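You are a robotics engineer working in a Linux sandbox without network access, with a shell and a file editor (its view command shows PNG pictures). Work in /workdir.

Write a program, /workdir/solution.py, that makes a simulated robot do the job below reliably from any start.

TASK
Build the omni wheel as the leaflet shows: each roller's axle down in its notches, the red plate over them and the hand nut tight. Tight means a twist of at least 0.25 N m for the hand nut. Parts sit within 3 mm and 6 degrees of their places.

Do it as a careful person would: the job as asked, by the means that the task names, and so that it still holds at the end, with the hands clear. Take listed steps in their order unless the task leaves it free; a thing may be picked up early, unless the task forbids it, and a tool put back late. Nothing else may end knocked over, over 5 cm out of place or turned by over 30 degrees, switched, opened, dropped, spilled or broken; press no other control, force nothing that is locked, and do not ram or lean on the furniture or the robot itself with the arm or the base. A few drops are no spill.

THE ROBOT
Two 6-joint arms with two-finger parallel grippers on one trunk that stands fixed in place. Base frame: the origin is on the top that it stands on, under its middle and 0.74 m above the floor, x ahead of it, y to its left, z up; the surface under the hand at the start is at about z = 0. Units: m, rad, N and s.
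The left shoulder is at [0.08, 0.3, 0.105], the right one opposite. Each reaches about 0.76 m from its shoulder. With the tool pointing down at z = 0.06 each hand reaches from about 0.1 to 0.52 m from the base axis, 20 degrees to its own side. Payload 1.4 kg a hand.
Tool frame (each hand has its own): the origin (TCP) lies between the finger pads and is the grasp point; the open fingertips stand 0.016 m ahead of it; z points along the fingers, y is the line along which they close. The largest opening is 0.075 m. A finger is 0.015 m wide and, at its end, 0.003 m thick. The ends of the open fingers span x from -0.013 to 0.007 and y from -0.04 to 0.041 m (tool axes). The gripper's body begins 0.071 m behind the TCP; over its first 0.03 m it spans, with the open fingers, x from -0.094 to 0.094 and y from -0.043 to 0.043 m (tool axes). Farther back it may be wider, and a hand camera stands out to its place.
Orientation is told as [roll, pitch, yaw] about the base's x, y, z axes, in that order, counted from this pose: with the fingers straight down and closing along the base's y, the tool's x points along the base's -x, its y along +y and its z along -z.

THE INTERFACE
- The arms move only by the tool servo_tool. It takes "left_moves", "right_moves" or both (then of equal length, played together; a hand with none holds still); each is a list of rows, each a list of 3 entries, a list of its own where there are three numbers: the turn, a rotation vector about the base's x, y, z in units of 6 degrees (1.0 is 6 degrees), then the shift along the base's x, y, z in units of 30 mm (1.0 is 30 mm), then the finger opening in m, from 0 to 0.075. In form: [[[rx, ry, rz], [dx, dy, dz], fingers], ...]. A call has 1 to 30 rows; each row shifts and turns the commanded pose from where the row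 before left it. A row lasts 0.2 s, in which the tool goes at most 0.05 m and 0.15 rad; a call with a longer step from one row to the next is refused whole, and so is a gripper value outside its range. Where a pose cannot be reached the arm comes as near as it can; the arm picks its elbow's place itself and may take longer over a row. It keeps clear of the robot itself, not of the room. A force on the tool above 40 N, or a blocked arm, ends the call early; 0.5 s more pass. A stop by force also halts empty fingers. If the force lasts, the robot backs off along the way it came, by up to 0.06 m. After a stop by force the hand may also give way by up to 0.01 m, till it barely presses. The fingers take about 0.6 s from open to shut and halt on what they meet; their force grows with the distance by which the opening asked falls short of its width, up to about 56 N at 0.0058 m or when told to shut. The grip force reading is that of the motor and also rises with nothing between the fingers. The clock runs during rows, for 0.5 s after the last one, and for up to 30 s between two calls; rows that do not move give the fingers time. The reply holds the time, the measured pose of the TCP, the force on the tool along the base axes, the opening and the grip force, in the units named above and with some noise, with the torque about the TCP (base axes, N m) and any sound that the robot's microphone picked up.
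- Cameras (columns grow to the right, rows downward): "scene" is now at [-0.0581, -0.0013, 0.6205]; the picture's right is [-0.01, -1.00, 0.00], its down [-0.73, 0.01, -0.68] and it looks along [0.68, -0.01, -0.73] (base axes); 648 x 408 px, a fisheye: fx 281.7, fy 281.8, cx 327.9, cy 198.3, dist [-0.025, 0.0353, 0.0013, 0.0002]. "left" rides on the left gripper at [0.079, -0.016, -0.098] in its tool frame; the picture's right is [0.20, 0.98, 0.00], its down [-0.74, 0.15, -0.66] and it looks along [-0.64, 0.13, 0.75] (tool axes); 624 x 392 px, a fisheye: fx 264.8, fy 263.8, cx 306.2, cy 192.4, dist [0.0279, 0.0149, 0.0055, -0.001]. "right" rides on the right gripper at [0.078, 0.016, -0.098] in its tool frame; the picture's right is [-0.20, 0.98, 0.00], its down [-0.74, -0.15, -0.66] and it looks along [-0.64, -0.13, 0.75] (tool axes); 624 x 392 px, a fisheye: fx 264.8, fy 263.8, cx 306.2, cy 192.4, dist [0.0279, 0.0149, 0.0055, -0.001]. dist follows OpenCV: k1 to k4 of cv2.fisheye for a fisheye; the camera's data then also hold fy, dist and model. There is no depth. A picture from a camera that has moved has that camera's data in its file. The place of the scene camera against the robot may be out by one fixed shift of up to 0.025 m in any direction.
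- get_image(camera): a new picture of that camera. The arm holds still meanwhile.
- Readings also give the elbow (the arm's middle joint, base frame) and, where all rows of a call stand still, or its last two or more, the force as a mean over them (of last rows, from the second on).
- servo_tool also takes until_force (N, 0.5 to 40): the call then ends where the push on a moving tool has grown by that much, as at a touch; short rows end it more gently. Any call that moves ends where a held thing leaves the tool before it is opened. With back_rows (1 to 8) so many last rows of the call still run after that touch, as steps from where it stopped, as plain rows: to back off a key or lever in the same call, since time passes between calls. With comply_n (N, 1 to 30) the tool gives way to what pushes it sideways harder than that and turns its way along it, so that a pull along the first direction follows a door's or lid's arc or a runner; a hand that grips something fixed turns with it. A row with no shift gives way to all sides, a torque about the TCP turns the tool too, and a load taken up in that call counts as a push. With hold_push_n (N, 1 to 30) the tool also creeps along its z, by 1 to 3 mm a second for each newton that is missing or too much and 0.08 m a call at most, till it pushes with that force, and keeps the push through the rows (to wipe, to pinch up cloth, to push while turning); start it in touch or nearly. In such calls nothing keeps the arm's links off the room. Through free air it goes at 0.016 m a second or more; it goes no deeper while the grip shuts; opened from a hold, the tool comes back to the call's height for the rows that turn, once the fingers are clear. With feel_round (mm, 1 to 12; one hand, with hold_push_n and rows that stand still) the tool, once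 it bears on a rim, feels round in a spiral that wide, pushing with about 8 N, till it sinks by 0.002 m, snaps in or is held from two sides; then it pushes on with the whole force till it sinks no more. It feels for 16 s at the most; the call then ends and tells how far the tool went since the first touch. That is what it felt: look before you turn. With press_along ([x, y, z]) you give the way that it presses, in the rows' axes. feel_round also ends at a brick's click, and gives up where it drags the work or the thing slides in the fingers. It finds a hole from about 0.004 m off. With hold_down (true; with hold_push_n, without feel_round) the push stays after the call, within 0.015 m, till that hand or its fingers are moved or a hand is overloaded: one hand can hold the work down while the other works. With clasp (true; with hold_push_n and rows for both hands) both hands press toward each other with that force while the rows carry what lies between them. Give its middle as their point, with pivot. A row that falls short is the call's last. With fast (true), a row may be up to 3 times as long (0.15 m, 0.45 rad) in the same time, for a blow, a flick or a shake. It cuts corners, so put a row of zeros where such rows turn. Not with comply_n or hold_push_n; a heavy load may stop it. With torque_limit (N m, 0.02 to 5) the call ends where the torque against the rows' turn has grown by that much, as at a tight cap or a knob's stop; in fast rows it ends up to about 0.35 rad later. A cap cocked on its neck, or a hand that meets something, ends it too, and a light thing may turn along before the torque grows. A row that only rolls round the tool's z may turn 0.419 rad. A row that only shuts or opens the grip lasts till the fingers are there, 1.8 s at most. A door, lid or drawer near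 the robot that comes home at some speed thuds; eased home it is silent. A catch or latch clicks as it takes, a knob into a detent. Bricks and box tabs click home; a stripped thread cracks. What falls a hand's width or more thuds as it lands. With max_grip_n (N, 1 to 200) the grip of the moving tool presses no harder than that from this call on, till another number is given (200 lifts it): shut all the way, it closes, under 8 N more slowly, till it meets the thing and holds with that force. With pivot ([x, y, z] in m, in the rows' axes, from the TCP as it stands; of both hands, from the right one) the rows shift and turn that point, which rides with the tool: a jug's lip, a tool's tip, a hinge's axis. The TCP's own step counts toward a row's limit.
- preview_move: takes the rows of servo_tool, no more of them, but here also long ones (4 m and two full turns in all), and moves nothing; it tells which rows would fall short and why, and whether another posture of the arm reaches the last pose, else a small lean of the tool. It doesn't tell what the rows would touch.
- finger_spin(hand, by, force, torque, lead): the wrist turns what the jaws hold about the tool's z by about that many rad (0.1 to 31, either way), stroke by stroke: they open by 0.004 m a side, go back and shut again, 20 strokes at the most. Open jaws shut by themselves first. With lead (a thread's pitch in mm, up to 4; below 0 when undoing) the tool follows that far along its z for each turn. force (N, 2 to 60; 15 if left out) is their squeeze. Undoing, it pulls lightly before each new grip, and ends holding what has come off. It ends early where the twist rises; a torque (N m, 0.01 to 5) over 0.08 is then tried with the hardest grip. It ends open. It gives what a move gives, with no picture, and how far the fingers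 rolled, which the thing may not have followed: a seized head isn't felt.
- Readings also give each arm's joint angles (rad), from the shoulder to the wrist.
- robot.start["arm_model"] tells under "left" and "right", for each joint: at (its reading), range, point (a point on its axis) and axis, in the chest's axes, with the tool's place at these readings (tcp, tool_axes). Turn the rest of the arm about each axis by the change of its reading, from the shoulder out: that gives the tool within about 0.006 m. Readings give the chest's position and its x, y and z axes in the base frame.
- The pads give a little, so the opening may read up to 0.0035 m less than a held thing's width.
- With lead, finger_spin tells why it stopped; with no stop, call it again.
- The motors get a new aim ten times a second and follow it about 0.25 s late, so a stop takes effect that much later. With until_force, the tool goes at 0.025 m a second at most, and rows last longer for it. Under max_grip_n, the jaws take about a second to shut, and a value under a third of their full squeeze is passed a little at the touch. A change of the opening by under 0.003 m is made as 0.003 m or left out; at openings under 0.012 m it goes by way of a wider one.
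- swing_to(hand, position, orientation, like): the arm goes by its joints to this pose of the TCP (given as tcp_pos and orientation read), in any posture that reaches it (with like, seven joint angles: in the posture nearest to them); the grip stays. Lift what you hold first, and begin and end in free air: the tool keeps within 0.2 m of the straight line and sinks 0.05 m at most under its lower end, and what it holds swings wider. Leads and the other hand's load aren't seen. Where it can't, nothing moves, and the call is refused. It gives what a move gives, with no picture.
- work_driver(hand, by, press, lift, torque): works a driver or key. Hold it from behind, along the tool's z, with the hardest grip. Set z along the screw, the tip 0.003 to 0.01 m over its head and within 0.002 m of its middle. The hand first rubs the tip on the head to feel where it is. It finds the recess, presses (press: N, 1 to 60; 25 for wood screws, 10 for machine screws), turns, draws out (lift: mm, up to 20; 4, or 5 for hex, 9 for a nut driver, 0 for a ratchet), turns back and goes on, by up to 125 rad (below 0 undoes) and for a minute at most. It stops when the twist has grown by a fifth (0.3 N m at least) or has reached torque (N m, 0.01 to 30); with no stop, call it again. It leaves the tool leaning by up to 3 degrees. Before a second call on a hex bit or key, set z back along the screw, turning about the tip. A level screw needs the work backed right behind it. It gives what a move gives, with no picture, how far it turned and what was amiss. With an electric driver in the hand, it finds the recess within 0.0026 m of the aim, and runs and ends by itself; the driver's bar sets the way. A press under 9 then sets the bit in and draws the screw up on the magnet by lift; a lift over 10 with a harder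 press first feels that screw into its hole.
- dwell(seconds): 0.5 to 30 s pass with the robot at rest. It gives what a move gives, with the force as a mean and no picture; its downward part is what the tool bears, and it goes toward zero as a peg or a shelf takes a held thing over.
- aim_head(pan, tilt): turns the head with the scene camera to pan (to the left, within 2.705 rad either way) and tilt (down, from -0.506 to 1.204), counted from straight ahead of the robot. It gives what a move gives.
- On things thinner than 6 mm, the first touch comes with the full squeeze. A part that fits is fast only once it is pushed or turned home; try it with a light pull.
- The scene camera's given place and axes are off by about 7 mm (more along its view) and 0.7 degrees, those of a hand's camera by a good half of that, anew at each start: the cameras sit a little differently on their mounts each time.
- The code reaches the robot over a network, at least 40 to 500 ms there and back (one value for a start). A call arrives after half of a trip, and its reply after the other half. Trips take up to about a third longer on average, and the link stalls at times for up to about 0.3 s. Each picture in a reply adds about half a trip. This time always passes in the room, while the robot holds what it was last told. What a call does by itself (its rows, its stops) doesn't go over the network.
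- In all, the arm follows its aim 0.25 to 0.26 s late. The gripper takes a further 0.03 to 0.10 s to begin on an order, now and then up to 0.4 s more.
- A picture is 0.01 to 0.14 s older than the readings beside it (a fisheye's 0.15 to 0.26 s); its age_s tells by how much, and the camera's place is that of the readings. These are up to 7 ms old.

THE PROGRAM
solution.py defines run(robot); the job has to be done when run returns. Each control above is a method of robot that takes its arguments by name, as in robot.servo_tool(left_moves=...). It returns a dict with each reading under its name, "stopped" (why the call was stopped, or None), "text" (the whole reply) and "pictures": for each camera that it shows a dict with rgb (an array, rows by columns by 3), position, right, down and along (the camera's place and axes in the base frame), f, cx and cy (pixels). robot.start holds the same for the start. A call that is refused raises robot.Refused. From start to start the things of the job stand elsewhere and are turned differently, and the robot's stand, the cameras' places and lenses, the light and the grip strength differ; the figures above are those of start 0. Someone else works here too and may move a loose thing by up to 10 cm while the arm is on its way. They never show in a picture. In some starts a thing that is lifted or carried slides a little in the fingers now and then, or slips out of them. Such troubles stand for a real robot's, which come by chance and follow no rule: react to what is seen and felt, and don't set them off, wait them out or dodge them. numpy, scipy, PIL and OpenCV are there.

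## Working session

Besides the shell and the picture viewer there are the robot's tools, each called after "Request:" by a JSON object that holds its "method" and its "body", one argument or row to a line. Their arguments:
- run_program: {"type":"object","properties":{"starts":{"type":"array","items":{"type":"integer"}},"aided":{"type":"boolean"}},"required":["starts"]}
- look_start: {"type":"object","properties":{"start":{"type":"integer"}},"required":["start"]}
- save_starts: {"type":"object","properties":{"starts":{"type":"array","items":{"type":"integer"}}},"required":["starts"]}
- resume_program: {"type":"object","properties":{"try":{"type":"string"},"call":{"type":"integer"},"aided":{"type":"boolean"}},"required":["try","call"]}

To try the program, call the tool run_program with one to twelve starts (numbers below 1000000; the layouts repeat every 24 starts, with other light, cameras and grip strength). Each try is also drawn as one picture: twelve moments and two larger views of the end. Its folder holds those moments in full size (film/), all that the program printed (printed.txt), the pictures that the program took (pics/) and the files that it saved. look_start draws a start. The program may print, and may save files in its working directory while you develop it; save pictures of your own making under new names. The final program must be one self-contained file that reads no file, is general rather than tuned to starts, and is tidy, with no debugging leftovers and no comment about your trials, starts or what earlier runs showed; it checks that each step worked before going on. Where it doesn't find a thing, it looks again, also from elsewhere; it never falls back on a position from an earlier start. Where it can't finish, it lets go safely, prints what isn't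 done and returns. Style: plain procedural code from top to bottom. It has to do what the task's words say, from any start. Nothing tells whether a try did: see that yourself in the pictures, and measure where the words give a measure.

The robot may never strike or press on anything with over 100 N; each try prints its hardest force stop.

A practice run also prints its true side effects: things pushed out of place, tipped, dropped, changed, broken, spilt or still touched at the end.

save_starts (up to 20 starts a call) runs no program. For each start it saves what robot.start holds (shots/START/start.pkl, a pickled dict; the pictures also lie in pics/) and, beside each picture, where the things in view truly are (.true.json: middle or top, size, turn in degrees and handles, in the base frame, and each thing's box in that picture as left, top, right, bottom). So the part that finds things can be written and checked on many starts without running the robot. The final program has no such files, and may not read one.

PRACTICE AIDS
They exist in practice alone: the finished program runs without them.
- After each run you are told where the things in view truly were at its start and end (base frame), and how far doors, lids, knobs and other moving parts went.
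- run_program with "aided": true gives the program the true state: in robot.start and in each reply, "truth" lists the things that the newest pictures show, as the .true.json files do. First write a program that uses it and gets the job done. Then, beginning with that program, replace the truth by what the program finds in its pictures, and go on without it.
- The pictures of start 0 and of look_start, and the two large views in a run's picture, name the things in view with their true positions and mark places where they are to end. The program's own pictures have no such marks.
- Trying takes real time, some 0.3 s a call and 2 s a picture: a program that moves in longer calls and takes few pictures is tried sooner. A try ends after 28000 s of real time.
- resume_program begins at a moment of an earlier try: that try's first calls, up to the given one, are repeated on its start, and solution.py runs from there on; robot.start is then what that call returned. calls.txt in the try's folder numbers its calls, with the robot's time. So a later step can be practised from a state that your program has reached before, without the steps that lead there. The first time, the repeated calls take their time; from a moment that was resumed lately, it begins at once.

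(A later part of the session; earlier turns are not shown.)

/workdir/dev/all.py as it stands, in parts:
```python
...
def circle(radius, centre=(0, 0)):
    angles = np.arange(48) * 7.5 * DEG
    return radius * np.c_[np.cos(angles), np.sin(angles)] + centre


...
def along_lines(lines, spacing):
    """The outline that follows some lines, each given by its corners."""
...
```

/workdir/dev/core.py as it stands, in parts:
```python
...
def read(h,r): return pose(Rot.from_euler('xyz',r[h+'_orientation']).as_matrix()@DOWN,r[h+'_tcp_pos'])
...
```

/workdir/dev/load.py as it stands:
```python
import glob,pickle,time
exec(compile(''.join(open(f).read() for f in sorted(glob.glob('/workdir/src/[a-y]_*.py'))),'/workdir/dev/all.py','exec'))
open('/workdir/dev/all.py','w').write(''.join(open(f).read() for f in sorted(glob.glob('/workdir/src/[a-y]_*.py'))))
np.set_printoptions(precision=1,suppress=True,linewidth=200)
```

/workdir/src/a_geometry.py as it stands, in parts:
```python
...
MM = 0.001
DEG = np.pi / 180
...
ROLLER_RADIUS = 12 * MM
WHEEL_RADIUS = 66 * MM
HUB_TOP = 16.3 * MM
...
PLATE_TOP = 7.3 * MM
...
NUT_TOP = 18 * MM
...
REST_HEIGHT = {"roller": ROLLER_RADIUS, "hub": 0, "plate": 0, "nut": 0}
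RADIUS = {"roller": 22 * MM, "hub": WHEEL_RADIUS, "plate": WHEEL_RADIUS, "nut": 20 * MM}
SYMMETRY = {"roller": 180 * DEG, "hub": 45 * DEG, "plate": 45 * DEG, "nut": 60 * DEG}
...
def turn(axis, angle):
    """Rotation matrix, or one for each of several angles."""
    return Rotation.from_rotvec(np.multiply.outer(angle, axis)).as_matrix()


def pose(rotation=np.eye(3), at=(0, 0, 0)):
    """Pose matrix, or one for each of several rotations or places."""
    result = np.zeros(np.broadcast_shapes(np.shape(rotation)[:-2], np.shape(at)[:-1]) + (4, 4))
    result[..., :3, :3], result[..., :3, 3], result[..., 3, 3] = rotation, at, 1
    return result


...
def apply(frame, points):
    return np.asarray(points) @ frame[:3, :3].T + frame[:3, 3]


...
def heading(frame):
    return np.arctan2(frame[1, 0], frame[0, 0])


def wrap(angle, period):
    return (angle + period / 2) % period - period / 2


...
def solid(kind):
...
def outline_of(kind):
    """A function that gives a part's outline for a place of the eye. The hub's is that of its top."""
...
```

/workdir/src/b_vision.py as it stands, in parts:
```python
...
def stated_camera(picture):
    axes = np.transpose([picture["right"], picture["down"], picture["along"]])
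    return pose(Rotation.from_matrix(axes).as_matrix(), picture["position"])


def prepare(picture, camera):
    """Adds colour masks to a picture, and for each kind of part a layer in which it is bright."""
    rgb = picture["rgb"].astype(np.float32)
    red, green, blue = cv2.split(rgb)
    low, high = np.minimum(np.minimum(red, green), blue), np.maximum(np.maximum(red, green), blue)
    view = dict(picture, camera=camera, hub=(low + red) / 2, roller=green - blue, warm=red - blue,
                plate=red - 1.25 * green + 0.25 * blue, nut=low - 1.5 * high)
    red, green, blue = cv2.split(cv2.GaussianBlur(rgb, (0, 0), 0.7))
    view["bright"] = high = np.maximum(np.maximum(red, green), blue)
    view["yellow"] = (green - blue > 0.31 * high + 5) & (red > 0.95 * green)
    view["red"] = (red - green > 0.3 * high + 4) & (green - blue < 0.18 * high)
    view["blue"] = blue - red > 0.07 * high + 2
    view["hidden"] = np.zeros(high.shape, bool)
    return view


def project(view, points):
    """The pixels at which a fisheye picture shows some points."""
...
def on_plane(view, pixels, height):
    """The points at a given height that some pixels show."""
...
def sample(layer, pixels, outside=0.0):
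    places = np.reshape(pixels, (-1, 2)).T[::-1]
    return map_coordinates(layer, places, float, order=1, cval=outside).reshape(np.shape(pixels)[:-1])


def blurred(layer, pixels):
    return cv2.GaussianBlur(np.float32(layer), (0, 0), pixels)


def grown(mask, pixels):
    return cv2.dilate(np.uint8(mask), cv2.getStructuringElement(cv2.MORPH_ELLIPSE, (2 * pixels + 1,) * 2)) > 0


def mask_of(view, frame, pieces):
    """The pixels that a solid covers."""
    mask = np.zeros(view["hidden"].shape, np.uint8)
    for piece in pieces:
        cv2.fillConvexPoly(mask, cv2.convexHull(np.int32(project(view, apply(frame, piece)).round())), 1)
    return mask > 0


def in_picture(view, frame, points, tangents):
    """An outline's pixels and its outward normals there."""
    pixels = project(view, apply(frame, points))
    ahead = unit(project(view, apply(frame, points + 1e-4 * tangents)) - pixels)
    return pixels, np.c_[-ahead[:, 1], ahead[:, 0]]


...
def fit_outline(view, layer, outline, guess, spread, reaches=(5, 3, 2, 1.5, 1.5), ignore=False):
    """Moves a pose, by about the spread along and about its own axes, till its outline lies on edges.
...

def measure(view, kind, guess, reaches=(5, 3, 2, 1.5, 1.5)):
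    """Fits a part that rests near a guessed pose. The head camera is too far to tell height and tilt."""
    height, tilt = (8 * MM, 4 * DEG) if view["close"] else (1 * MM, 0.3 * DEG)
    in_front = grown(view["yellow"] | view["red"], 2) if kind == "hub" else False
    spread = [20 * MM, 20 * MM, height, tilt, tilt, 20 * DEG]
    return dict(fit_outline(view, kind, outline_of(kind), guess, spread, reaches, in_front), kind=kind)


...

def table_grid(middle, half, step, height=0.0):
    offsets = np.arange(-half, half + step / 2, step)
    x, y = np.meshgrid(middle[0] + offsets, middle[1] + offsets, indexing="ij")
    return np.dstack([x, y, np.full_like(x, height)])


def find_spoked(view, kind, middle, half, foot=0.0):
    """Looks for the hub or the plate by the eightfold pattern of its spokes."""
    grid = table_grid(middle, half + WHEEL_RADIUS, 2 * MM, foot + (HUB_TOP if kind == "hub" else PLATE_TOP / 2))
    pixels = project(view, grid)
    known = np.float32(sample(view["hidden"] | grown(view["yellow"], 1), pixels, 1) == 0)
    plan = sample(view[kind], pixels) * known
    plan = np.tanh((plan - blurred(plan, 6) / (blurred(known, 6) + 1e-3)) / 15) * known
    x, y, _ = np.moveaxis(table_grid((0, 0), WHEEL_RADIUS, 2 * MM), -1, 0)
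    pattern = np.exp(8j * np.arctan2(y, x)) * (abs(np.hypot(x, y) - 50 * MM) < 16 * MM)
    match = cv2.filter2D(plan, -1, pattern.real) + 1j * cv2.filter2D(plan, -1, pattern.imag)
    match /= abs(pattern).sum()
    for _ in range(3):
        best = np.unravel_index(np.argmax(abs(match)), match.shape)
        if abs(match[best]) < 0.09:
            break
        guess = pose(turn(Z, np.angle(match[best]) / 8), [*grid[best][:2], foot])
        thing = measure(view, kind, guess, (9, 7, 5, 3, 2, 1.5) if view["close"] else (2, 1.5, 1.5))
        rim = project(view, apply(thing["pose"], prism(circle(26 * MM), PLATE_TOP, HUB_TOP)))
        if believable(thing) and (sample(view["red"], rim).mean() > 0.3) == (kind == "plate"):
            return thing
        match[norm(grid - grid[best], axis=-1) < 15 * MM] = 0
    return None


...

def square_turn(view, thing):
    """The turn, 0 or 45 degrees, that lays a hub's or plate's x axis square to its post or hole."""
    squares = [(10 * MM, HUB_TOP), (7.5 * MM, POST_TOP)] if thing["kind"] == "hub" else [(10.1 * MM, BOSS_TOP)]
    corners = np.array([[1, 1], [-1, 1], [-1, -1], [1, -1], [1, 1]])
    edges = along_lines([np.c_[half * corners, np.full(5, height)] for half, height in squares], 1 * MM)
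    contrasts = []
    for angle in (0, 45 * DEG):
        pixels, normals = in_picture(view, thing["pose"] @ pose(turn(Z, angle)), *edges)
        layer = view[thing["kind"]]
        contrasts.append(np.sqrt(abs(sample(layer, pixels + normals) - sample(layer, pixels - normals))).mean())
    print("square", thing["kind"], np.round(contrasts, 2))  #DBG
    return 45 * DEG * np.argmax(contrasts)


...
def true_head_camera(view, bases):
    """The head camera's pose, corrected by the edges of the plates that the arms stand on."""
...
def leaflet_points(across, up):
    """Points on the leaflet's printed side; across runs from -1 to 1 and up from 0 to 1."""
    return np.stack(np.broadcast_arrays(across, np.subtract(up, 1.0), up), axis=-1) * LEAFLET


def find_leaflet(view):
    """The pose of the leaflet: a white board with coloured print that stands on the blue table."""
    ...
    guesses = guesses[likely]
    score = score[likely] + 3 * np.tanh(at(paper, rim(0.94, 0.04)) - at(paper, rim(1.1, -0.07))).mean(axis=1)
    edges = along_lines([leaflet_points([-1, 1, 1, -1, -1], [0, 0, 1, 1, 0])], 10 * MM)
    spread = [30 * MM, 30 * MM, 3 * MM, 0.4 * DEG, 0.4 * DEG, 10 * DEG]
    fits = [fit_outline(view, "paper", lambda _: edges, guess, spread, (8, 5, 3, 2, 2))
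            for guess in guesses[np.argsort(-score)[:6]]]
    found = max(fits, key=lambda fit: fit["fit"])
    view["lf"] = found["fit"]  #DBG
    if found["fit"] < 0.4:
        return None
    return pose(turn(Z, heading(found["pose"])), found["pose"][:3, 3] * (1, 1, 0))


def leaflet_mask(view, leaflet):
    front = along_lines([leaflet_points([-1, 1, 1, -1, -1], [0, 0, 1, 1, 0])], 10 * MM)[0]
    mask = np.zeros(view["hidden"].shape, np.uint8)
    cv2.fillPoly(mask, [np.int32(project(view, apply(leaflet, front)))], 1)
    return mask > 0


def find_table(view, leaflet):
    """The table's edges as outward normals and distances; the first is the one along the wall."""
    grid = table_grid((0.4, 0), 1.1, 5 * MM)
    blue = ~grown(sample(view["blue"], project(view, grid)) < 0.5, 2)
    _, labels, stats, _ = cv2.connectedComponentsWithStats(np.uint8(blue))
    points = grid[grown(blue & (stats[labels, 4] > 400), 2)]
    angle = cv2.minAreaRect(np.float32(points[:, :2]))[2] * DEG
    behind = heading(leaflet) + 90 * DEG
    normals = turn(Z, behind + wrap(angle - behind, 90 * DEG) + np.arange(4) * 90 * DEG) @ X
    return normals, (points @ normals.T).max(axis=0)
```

View /workdir/dev/m.png

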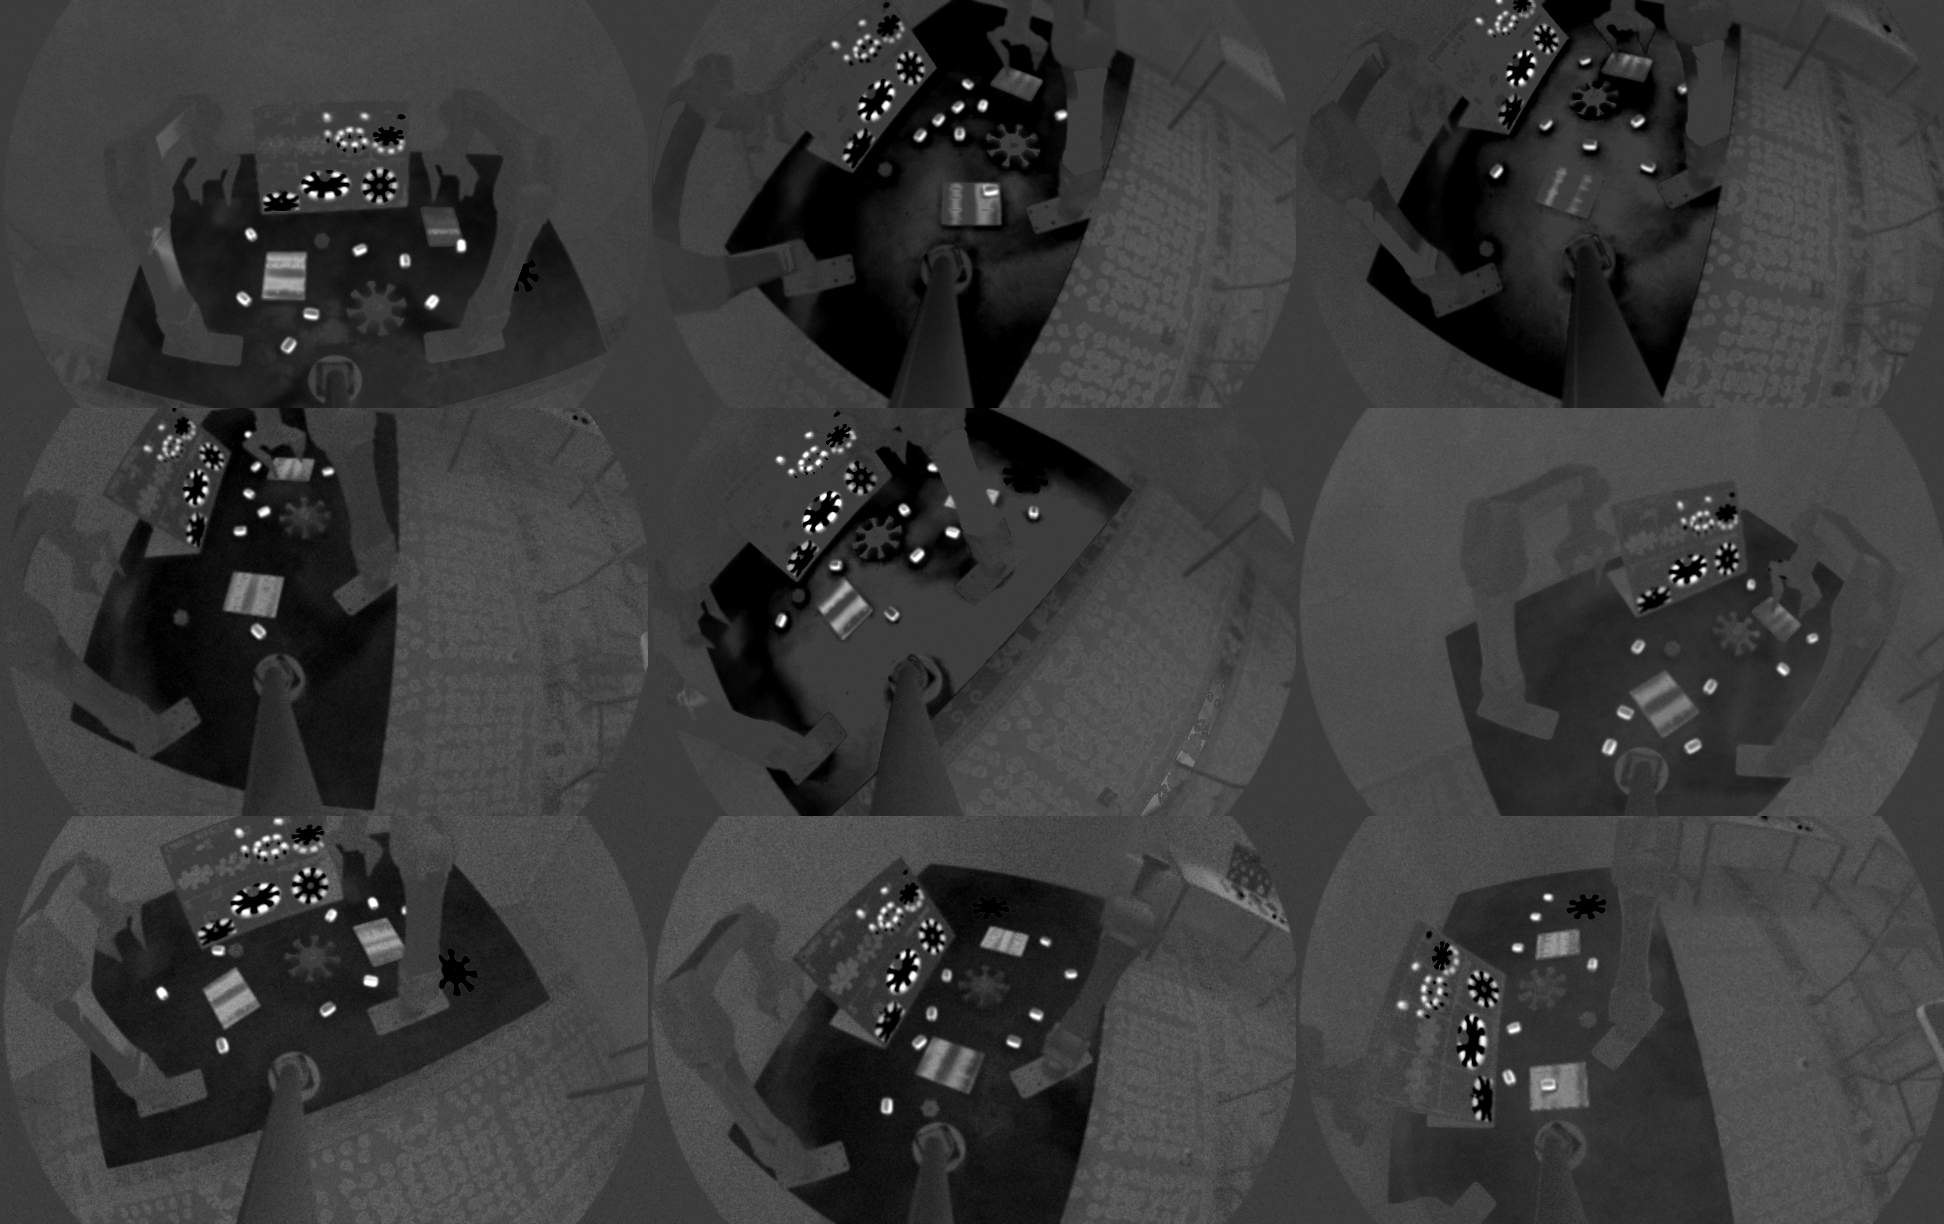

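```bash
cd /workdir; python - <<'E'
import re
s=open('src/b_vision.py').read()
a=s.index('def find_spoked');b=s.index('def square_turn')
s=s[:a]+'''def likely_places(view, kind, middle, half, foot):
    """Places near the middle that show eight spokes, or a blob of a small part's size; best first."""
    grid = table_grid(middle, half + RADIUS[kind], 2 * MM, foot + SEEN_HEIGHT[kind])
    pixels = project(view, grid)
    known = sample(view["hidden"], pixels, 1) == 0
    plan = sample(view[kind], pixels)

    def mean(cells):
        return blurred(plan * known, cells) / (blurred(known, cells) + 1e-4)

    if kind in ("hub", "plate"):
        x, y, _ = np.moveaxis(table_grid((0, 0), WHEEL_RADIUS, 2 * MM), -1, 0)
        pattern = np.exp(8j * np.arctan2(y, x)) * (abs(np.hypot(x, y) - 50 * MM) < 16 * MM)
        signs = np.tanh((plan - mean(6)) / 15) * known
        match = np.hypot(cv2.filter2D(signs, -1, pattern.real), cv2.filter2D(signs, -1, pattern.imag))
        strength = match / abs(pattern).sum() / 0.09
    else:
        strength = (mean(4) - mean(9)) * known / 6
    peaks = (strength > 1) & (strength == cv2.dilate(strength, np.ones((11, 11))))
    return grid[peaks][np.argsort(-strength[peaks])][:20 if kind == "roller" else 4]


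def find_parts(view, kind, middle, half, foot=0.0):
    """What may be parts of a kind within a square of the table, the best fitting first."""
    outline, layer, found = outline_of(kind), blurred(view[kind], 2.5 if view["close"] else 0.7), []

    def contrast(frame):
        pixels, normals = in_picture(view, frame, *outline(apply(inv(frame), view["camera"][:3, 3])))
        return np.mean(np.cbrt(sample(layer, pixels - normals) - sample(layer, pixels + normals)))

    for x, y, _ in likely_places(view, kind, middle, half, foot):
        guesses = pose(turn(Z, np.arange(10) / 10 * SYMMETRY[kind]), (x, y, foot + REST_HEIGHT[kind]))
        reaches = (9, 6, 4, 3, 2, 1.5) if view["close"] else (2, 1.5, 1.5)
        thing = dict(measure(view, kind, max(guesses, key=contrast), reaches), foot=foot)
        if thing["fit"] > 0.4 and all(apart(thing, other) > 15 * MM for other in found):
            found.append(thing)
    return sorted(found, key=lambda thing: -thing["fit"])


'''+s[b:]
a=s.index('def measure');b=s.index('def table_grid')
s=s[:a]+'''def has_colour(view, kind, frame):
    inside = mask_of(view, frame, solid(kind)) & ~view["hidden"]
    if inside.sum() < 12:
        return False
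    if kind == "nut":
        around = np.median(view["bright"][grown(inside, 5) & ~inside & ~view["hidden"]])
        dark_grey = (view["bright"] < 0.85 * around) & (abs(view["warm"]) < 0.3 * view["bright"] + 5)
        return dark_grey[inside].mean() > 0.5
    if kind == "roller":
        return view["yellow"][inside].mean() > 0.15
    return (view["red"][inside].mean() > 0.4) == (kind == "plate")


def measure(view, kind, guess, reaches=(5, 3, 2, 1.5, 1.5)):
    """Fits a part that rests near a guessed pose. The head camera is too far to tell height and tilt."""
    height, tilt = (8 * MM, 4 * DEG) if view["close"] else (1 * MM, 0.3 * DEG)
    in_front = grown(view["yellow"] | view["red"], 2) if kind == "hub" else False
    spread = [20 * MM, 20 * MM, height, tilt, tilt, 20 * DEG]
    thing = fit_outline(view, kind, outline_of(kind), guess, spread, reaches, in_front)
    return dict(thing, kind=kind, fit=thing["fit"] * has_colour(view, kind, thing["pose"]))


def believable(thing):
    return thing["fit"] > 0.62 and thing["seen"] > (0.15 if thing["kind"] == "hub" else 0.4)


def apart(thing, other):
    return norm(thing["pose"][:2, 3] - other["pose"][:2, 3])


'''+s[b:]
s=s.replace('''view["yellow"] = (green - blue > 0.31 * high + 5) & (red > 0.95 * green)''','''view["yellow"] = (2 * green - blue - high > 0.22 * high + 4) & (red > 0.95 * green)''')
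s=s.replace('roller=green - blue,','roller=green - blue - np.maximum(red - green, 0),')
a=s.index('def find_table')
s=s[:a]+'''def find_table(view, leaflet):
    """The table's edges as outward normals and distances; the first is the one along the wall."""
    grid = table_grid((0.4, 0), 1.1, 5 * MM)
    blue = ~grown(sample(view["blue"] & ~view["hidden"], project(view, grid)) < 0.5, 2)
    _, labels, stats, _ = cv2.connectedComponentsWithStats(np.uint8(blue))
    points = grid[grown(blue & (stats[labels, 4] > 400), 2)]

    def along_edges(normals):
        distances = points @ normals.T
        return np.sum(distances > distances.max(axis=0) - 20 * MM)

    angles = heading(leaflet) + np.arange(50, 131) * DEG
    normals = max((turn(Z, angle + np.arange(4) * 90 * DEG) @ X for angle in angles), key=along_edges)
    return normals, (points @ normals.T).max(axis=0)


'''
open('src/b_vision.py','w').write(s)
s=open('src/a_geometry.py').read()
s=s.replace('RADIUS = {"roller"','SEEN_HEIGHT = {"roller": ROLLER_RADIUS, "hub": HUB_TOP, "plate": PLATE_TOP / 2, "nut": NUT_TOP / 2}\nRADIUS = {"roller"',1)
open('src/a_geometry.py','w').write(s)
E
grep -n "SEEN_HEIGHT" src/a_geometry.py
cd dev; cat > t_scene.py <<'E'
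from load import *
LY=pickle.load(open('layouts.pkl','rb'));B=[np.array([.06,.3,0]),np.array([.06,-.3,0])];EE=[];YE=[]
for s in range(26):
    t0=time.time();c=pickle.load(open(f'../shots/{s}/start.pkl','rb'))['pictures']['scene'];v=prepare(c,stated_camera(c));v['close']=False
    v['camera']=true_head_camera(v,B);sh=(v['camera'][:3,3]-c['position'])*1000
    L=find_leaflet(v);t=[t for t in LY[s%24] if t['name']=='leaflet'][0]
    if L is None: print(s,'no leaflet',v['lf']);continue
    v['hidden']=leaflet_mask(v,L);n,d=find_table(v,L)
    px=np.dstack(np.indices(v['hidden'].shape)[::-1]);v['hidden']|=(on_plane(v,px,0)@n.T>d).any(-1)
    th=[x for k in RADIUS for x in find_parts(v,k,(.35,-.1),.7)]
    E=[];ex=[]
    for x in th:
        tt=min([t for t in LY[s%24] if t['name'].endswith(x['kind'])],key=lambda t:norm(t['centre']-x['pose'][:3,3]));e=(x['pose'][:3,3]-tt['centre'])[:2]*1000
        if norm(e)>30: ex.append(f"{x['kind'][0]}{x['pose'][:2,3]*100}{x['fit']:.2f}")
        else:
            E.append(f"{x['kind'][0]}{x['fit']*100:.0f}");EE.append(e)
            if x['kind']=='roller': YE.append(wrap(heading(x['pose'])/DEG-tt['yaw'],180))
    print(s,'tab',round(np.arctan2(n[0,1],n[0,0])/DEG),(d*100).round(),*E,'X',*ex,round(time.time()-t0,1))
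print(np.mean(EE,0),np.std(EE,0),np.percentile(np.abs(YE),[50,90,99]))
E
python t_scene.py
```

```text
32:SEEN_HEIGHT = {"roller": ROLLER_RADIUS, "hub": HUB_TOP, "plate": PLATE_TOP / 2, "nut": NUT_TOP / 2}
0 tab 0 [75. 55.  8. 76.] r100 r100 r100 r100 r94 r93 r91 r90 h92 n98 X n[  9.8 -76.8]0.71 n[ 55.5 -33.3]0.44 1.3
1 tab 45 [ 54.  21.  28. 108.] r100 r100 r100 r100 r97 r92 r91 r89 h84 p99 X n[21.7 52.1]0.79 n[10.8 40.8]0.45 1.2
2 tab 45 [59. 31. 26. 99.] r100 r100 r100 r100 r99 r97 r89 r57 h93 p95 n98 X n[-17.   27.2]0.48 n[ 55.  -42.5]0.45 1.1
3 tab 45 [ 61.  25.  23. 102.] r100 r100 r100 r100 r100 r100 r100 r98 h91 n99 X 1.1
4 tab 45 [ 60.  31.  27. 100.] r100 r88 r88 r73 r69 r63 h90 X n[-12.5  31.6]0.48 n[-17.3  26.9]0.43 n[-14.3  30. ]0.42 1.2
5 tab 45 [ 59.  30.  23. 106.] r100 r100 r100 r99 r96 r78 r63 h93 n100 X n[ 41.5 -75.7]0.80 n[ 33.9 -68. ]0.79 n[ 47.6 -81.8]0.73 1.1
6 tab 45 [ 58.  30.  24. 102.] r98 r98 r92 r91 r74 r66 r60 h93 X n[ 19.5 -53.8]0.75 n[ 25.1 -59.4]0.72 n[ 22.1 -56.4]0.71 n[ -4.1 -29.9]0.46 1.0
7 tab 45 [ 48.  21.  33. 100.] r100 r99 r97 r91 r91 r90 r72 h91 p97 X n[ 23.8 -70.2]0.50 n[ 46.6 -75.5]0.43 1.1
8 tab 1 [74. 46.  9. 87.] r100 r100 r100 r99 r99 r83 r68 h86 p98 n98 X h[ 18.5 -57.7]0.45 n[-1.2 45.5]0.68 n[ 5.1 45.5]0.52 1.3
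9 tab 45 [ 59.  25.  23. 105.] r95 r92 r92 r87 r81 r75 r71 r66 h91 X n[ 53.4 -40.9]0.50 n[ 13.8 -32.1]0.43 1.3
10 tab 45 [ 58.  29.  23. 102.] r94 r90 r90 r88 r88 r82 r75 r70 h92 X n[ 51.  -40.2]0.42 1.2
11 tab 44 [ 56.  25.  28. 107.] r100 r100 r100 r98 r98 r94 r94 r86 h96 X n[  8.7 -49.9]0.61 n[ -4.8 -36.3]0.58 n[  4.7 -45.7]0.54 n[ -5.9 -35.1]0.49 1.2
12 tab 1 [128. 110.  34. 111.] r100 r100 r100 r100 r100 r100 r100 r97 h90 p99 n100 X 1.4
13 tab 0 [75. 66.  8. 66.] r100 r100 r100 r100 r97 r96 r70 h86 p76 n76 X n[ 22.5 -66.5]0.76 n[  8.1 -66.4]0.68 n[ 12.4 -66.3]0.68 1.2
14 tab 46 [ 60.  11.  27. 106.] r100 r100 r100 r100 r100 r100 r99 h67 X r[ 66.4 -30.7]0.48 n[ 45.7 -81.8]0.72 n[ 42.5 -78.4]0.67 n[ 36.9 -72.5]0.60 1.2
15 tab 45 [ 58.  30.  23. 101.] r100 r100 r100 r100 r100 r100 r100 r97 h90 X 1.1
16 tab 47 [ 60.  29.  52. 104.] r100 r100 r100 r100 r100 r100 r100 r99 h90 p97 n100 X h[ 61.3 -41.5]0.41 n[ 97.2 -46.9]0.88 n[ 94.2 -50. ]0.74 1.3
17 tab 45 [ 54.  25.  28. 109.] r100 r100 r100 r100 r100 r100 r100 r99 h83 p98 X n[-25.3 -15.5]0.56 n[-22.2 -18.4]0.41 1.2
18 tab 45 [ 58.  30.  23. 100.] r98 r95 r90 r83 r78 r78 r67 r65 h98 X n[ 43. -26.]0.52 1.3
19 tab 46 [ 59.  25.  23. 109.] r100 r99 r98 r97 r97 r93 r93 r72 h90 n100 X n[ 53.6 -43.1]0.40 1.1
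20 tab 47 [ 54.  32.  32. 113.] r100 r100 r100 r100 r100 r100 r97 r93 h91 n100 X n[ 40.4 -81.6]0.53 1.2
21 tab 0 [75. 55.  9. 77.] r100 r100 r100 r100 r100 r100 r100 r96 h93 p86 n100 X n[ 21.6 -76.7]0.79 n[  4.4 -76.4]0.67 n[ 10.  -76.5]0.67 1.2
22 tab 0 [74. 55.  9. 76.] r100 r100 r100 r100 r100 r99 r95 h95 p81 X n[-9.3 27.6]0.68 n[-8.9 16.7]0.56 1.2
23 no leaflet 0.39855072463768115
24 tab 0 [75. 55.  8. 76.] r98 r96 r89 r87 r86 r86 r86 r84 h98 p63 n82 X n[ 6.4 55.3]0.96 1.3
25 tab 47 [ 54.  25.  30. 110.] r100 r100 r100 r100 r99 r98 r94 r92 h68 p97 X n[ -4.1 -37.1]0.62 n[ -9.9 -31.3]0.59 n[  5.5 -46.8]0.51 n[ -6.6 -34.5]0.43 1.2
[ 3.2 -0.7] [4.3 2.9] [ 1.5  8.2 49.8]
```

```bash
cd /workdir/dev; cat > t1.py <<'E'
from load import *
T=[]
for s in (12,16,8,23,14,7):
    c=pickle.load(open(f'../shots/{s}/start.pkl','rb'))['pictures']['scene']
    r,g,b=cv2.split(cv2.GaussianBlur(c['rgb'].astype(np.float32),(0,0),1))
    y=(b-r)/(np.maximum(b,r)+10)
    T+=[c['rgb'][...,::-1],cv2.applyColorMap(np.uint8(np.clip(y*400+80,0,255)),cv2.COLORMAP_JET)]
cv2.imwrite('m.png',cv2.resize(np.vstack([np.hstack(T[k:k+4]) for k in (0,4,8)]),None,fx=.75,fy=.75,interpolation=cv2.INTER_AREA))
E
python t1.py
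```

```text
(no output)
```

View /workdir/dev/m.png

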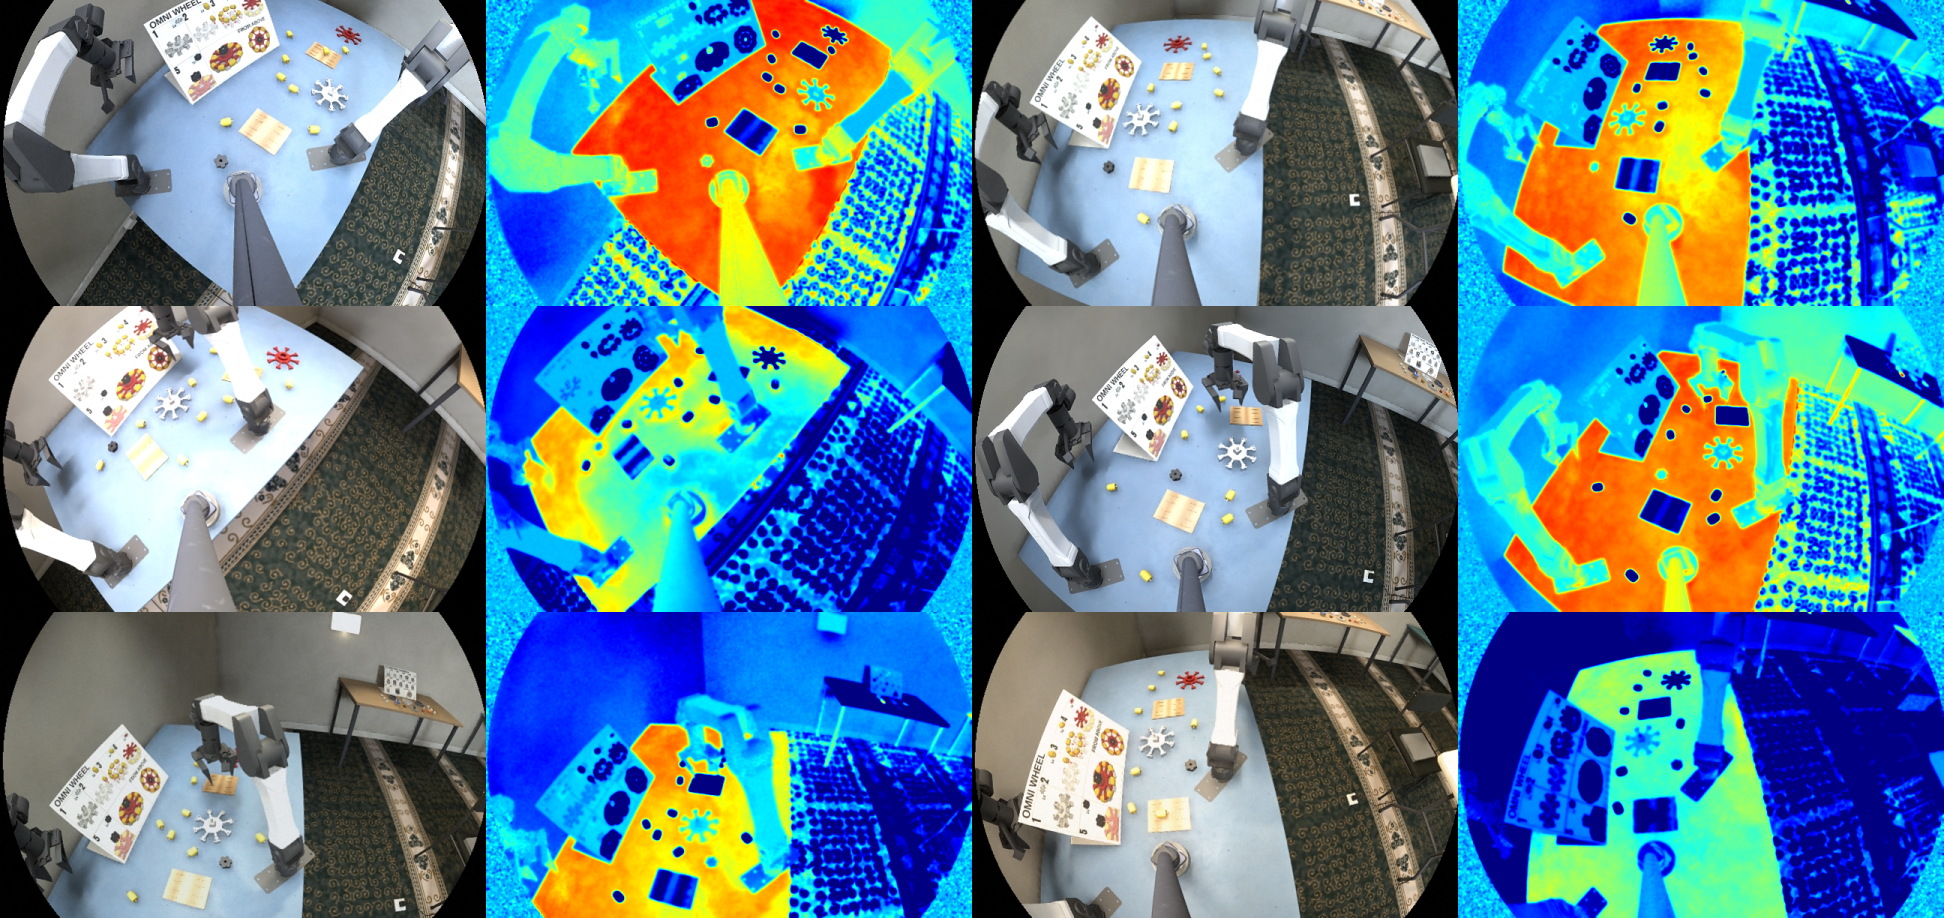

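```bash
cd /workdir; python - <<'E'
s=open('src/b_vision.py').read()
s=s.replace('''    view["blue"] = blue - red > 0.07 * high + 2
''','''    blueness = (blue - red) / (high + 10)
    view["blue"] = blueness > 0.6 * np.percentile(blueness, 97)
    view["table"] = view["blue"] | (blue > 245) & (blue > red - 2)
''')
a=s.index('    plan = sample(view[kind], pixels)\n');b=s.index('    peaks = (strength')
s=s[:a]+'''    plan = sample(view[kind], pixels)
    if kind in ("hub", "plate"):
        x, y, _ = np.moveaxis(table_grid((0, 0), WHEEL_RADIUS, 2 * MM), -1, 0)
        pattern = np.exp(8j * np.arctan2(y, x)) * (abs(np.hypot(x, y) - 50 * MM) < 16 * MM)
        signs = np.tanh((plan - blurred(plan * known, 6) / (blurred(known, 6) + 1e-4)) / 15) * known
        match = np.hypot(cv2.filter2D(signs, -1, pattern.real), cv2.filter2D(signs, -1, pattern.imag))
        strength = match / abs(pattern).sum() / 0.09
    else:
        strength = blurred(cv2.morphologyEx(blurred(plan, 2), cv2.MORPH_TOPHAT, disc(15)) * known, 4) / 10
'''+s[b:]
s=s.replace('''def grown(mask, pixels):
    return cv2.dilate(np.uint8(mask), cv2.getStructuringElement(cv2.MORPH_ELLIPSE, (2 * pixels + 1,) * 2)) > 0
''','''def disc(radius):
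    return cv2.getStructuringElement(cv2.MORPH_ELLIPSE, (2 * radius + 1, 2 * radius + 1))


def grown(mask, pixels):
    return cv2.dilate(np.uint8(mask), disc(pixels)) > 0
''')
s=s.replace('[:20 if kind == "roller" else 4]','[:3 if kind in ("hub", "plate") else 16]')
s=s.replace('sample(view["blue"] & ~view["hidden"]','sample(view["table"] & ~view["hidden"]')
s=s.replace('found["fit"] < 0.4:\n        return None','found["fit"] < 0.3:\n        return None')
open('src/b_vision.py','w').write(s)
E
cd dev; cat > t1.py <<'E'
from load import *
LY=pickle.load(open('layouts.pkl','rb'));B=[np.array([.06,.3,0]),np.array([.06,-.3,0])]
T=[]
for s in (0,23,7,13):
    c=pickle.load(open(f'../shots/{s}/start.pkl','rb'))['pictures']['scene'];v=prepare(c,stated_camera(c));v['close']=False
    v['camera']=true_head_camera(v,B);L=find_leaflet(v);t=[t for t in LY[s%24] if t['name']=='leaflet'][0];print(t)
    ed=along_lines([leaflet_points([-1, 1, 1, -1, -1], [0, 0, 1, 1, 0])], 10 * MM)
    px,n=in_picture(v,L,*ed);u=np.maximum(px.mean(0).astype(int)-110,0)
    im=cv2.resize(c['rgb'][u[1]:u[1]+220,u[0]:u[0]+220,::-1],None,fx=3.5,fy=3.5,interpolation=cv2.INTER_CUBIC)
    for p,q in zip(px,n): cv2.line(im,tuple(((p-u+.5)*3.5).astype(int)),tuple(((p+2*q-u+.5)*3.5).astype(int)),(0,0,255))
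    for p in in_picture(v,pose(turn(Z,t['yaw']*DEG),[*t['centre'][:2],0]),*ed)[0]: cv2.circle(im,tuple(((p-u+.5)*3.5).astype(int)),1,(0,160,0),-1)
    T.append(im)
cv2.imwrite('m.png',np.vstack([np.hstack(T[:2]),np.hstack(T[2:])]))
E
python t1.py
```

```text
{'name': 'leaflet', 'centre': [0.552, -0.008, 0.133], 'size': [0.42, 0.193, 0.265], 'yaw': -87.0, 'tilt': 0, 'foot_top_z': [0.0, 0.265], 'box': [361, 62, 621, 476]}
{'name': 'leaflet', 'centre': [0.59, -0.059, 0.133], 'size': [0.42, 0.193, 0.265], 'yaw': -37.0, 'tilt': 0, 'foot_top_z': [0.0, 0.265], 'box': [353, -22, 608, 496]}
{'name': 'leaflet', 'centre': [0.363, -0.004, 0.133], 'size': [0.42, 0.193, 0.265], 'yaw': -45.0, 'tilt': 0, 'foot_top_z': [0.0, 0.265], 'box': [547, 179, 627, 340]}
{'name': 'leaflet', 'centre': [0.567, -0.005, 0.133], 'size': [0.42, 0.193, 0.265], 'yaw': -83.0, 'tilt': 0, 'foot_top_z': [0.0, 0.265], 'box': [372, 89, 624, 488]}
```

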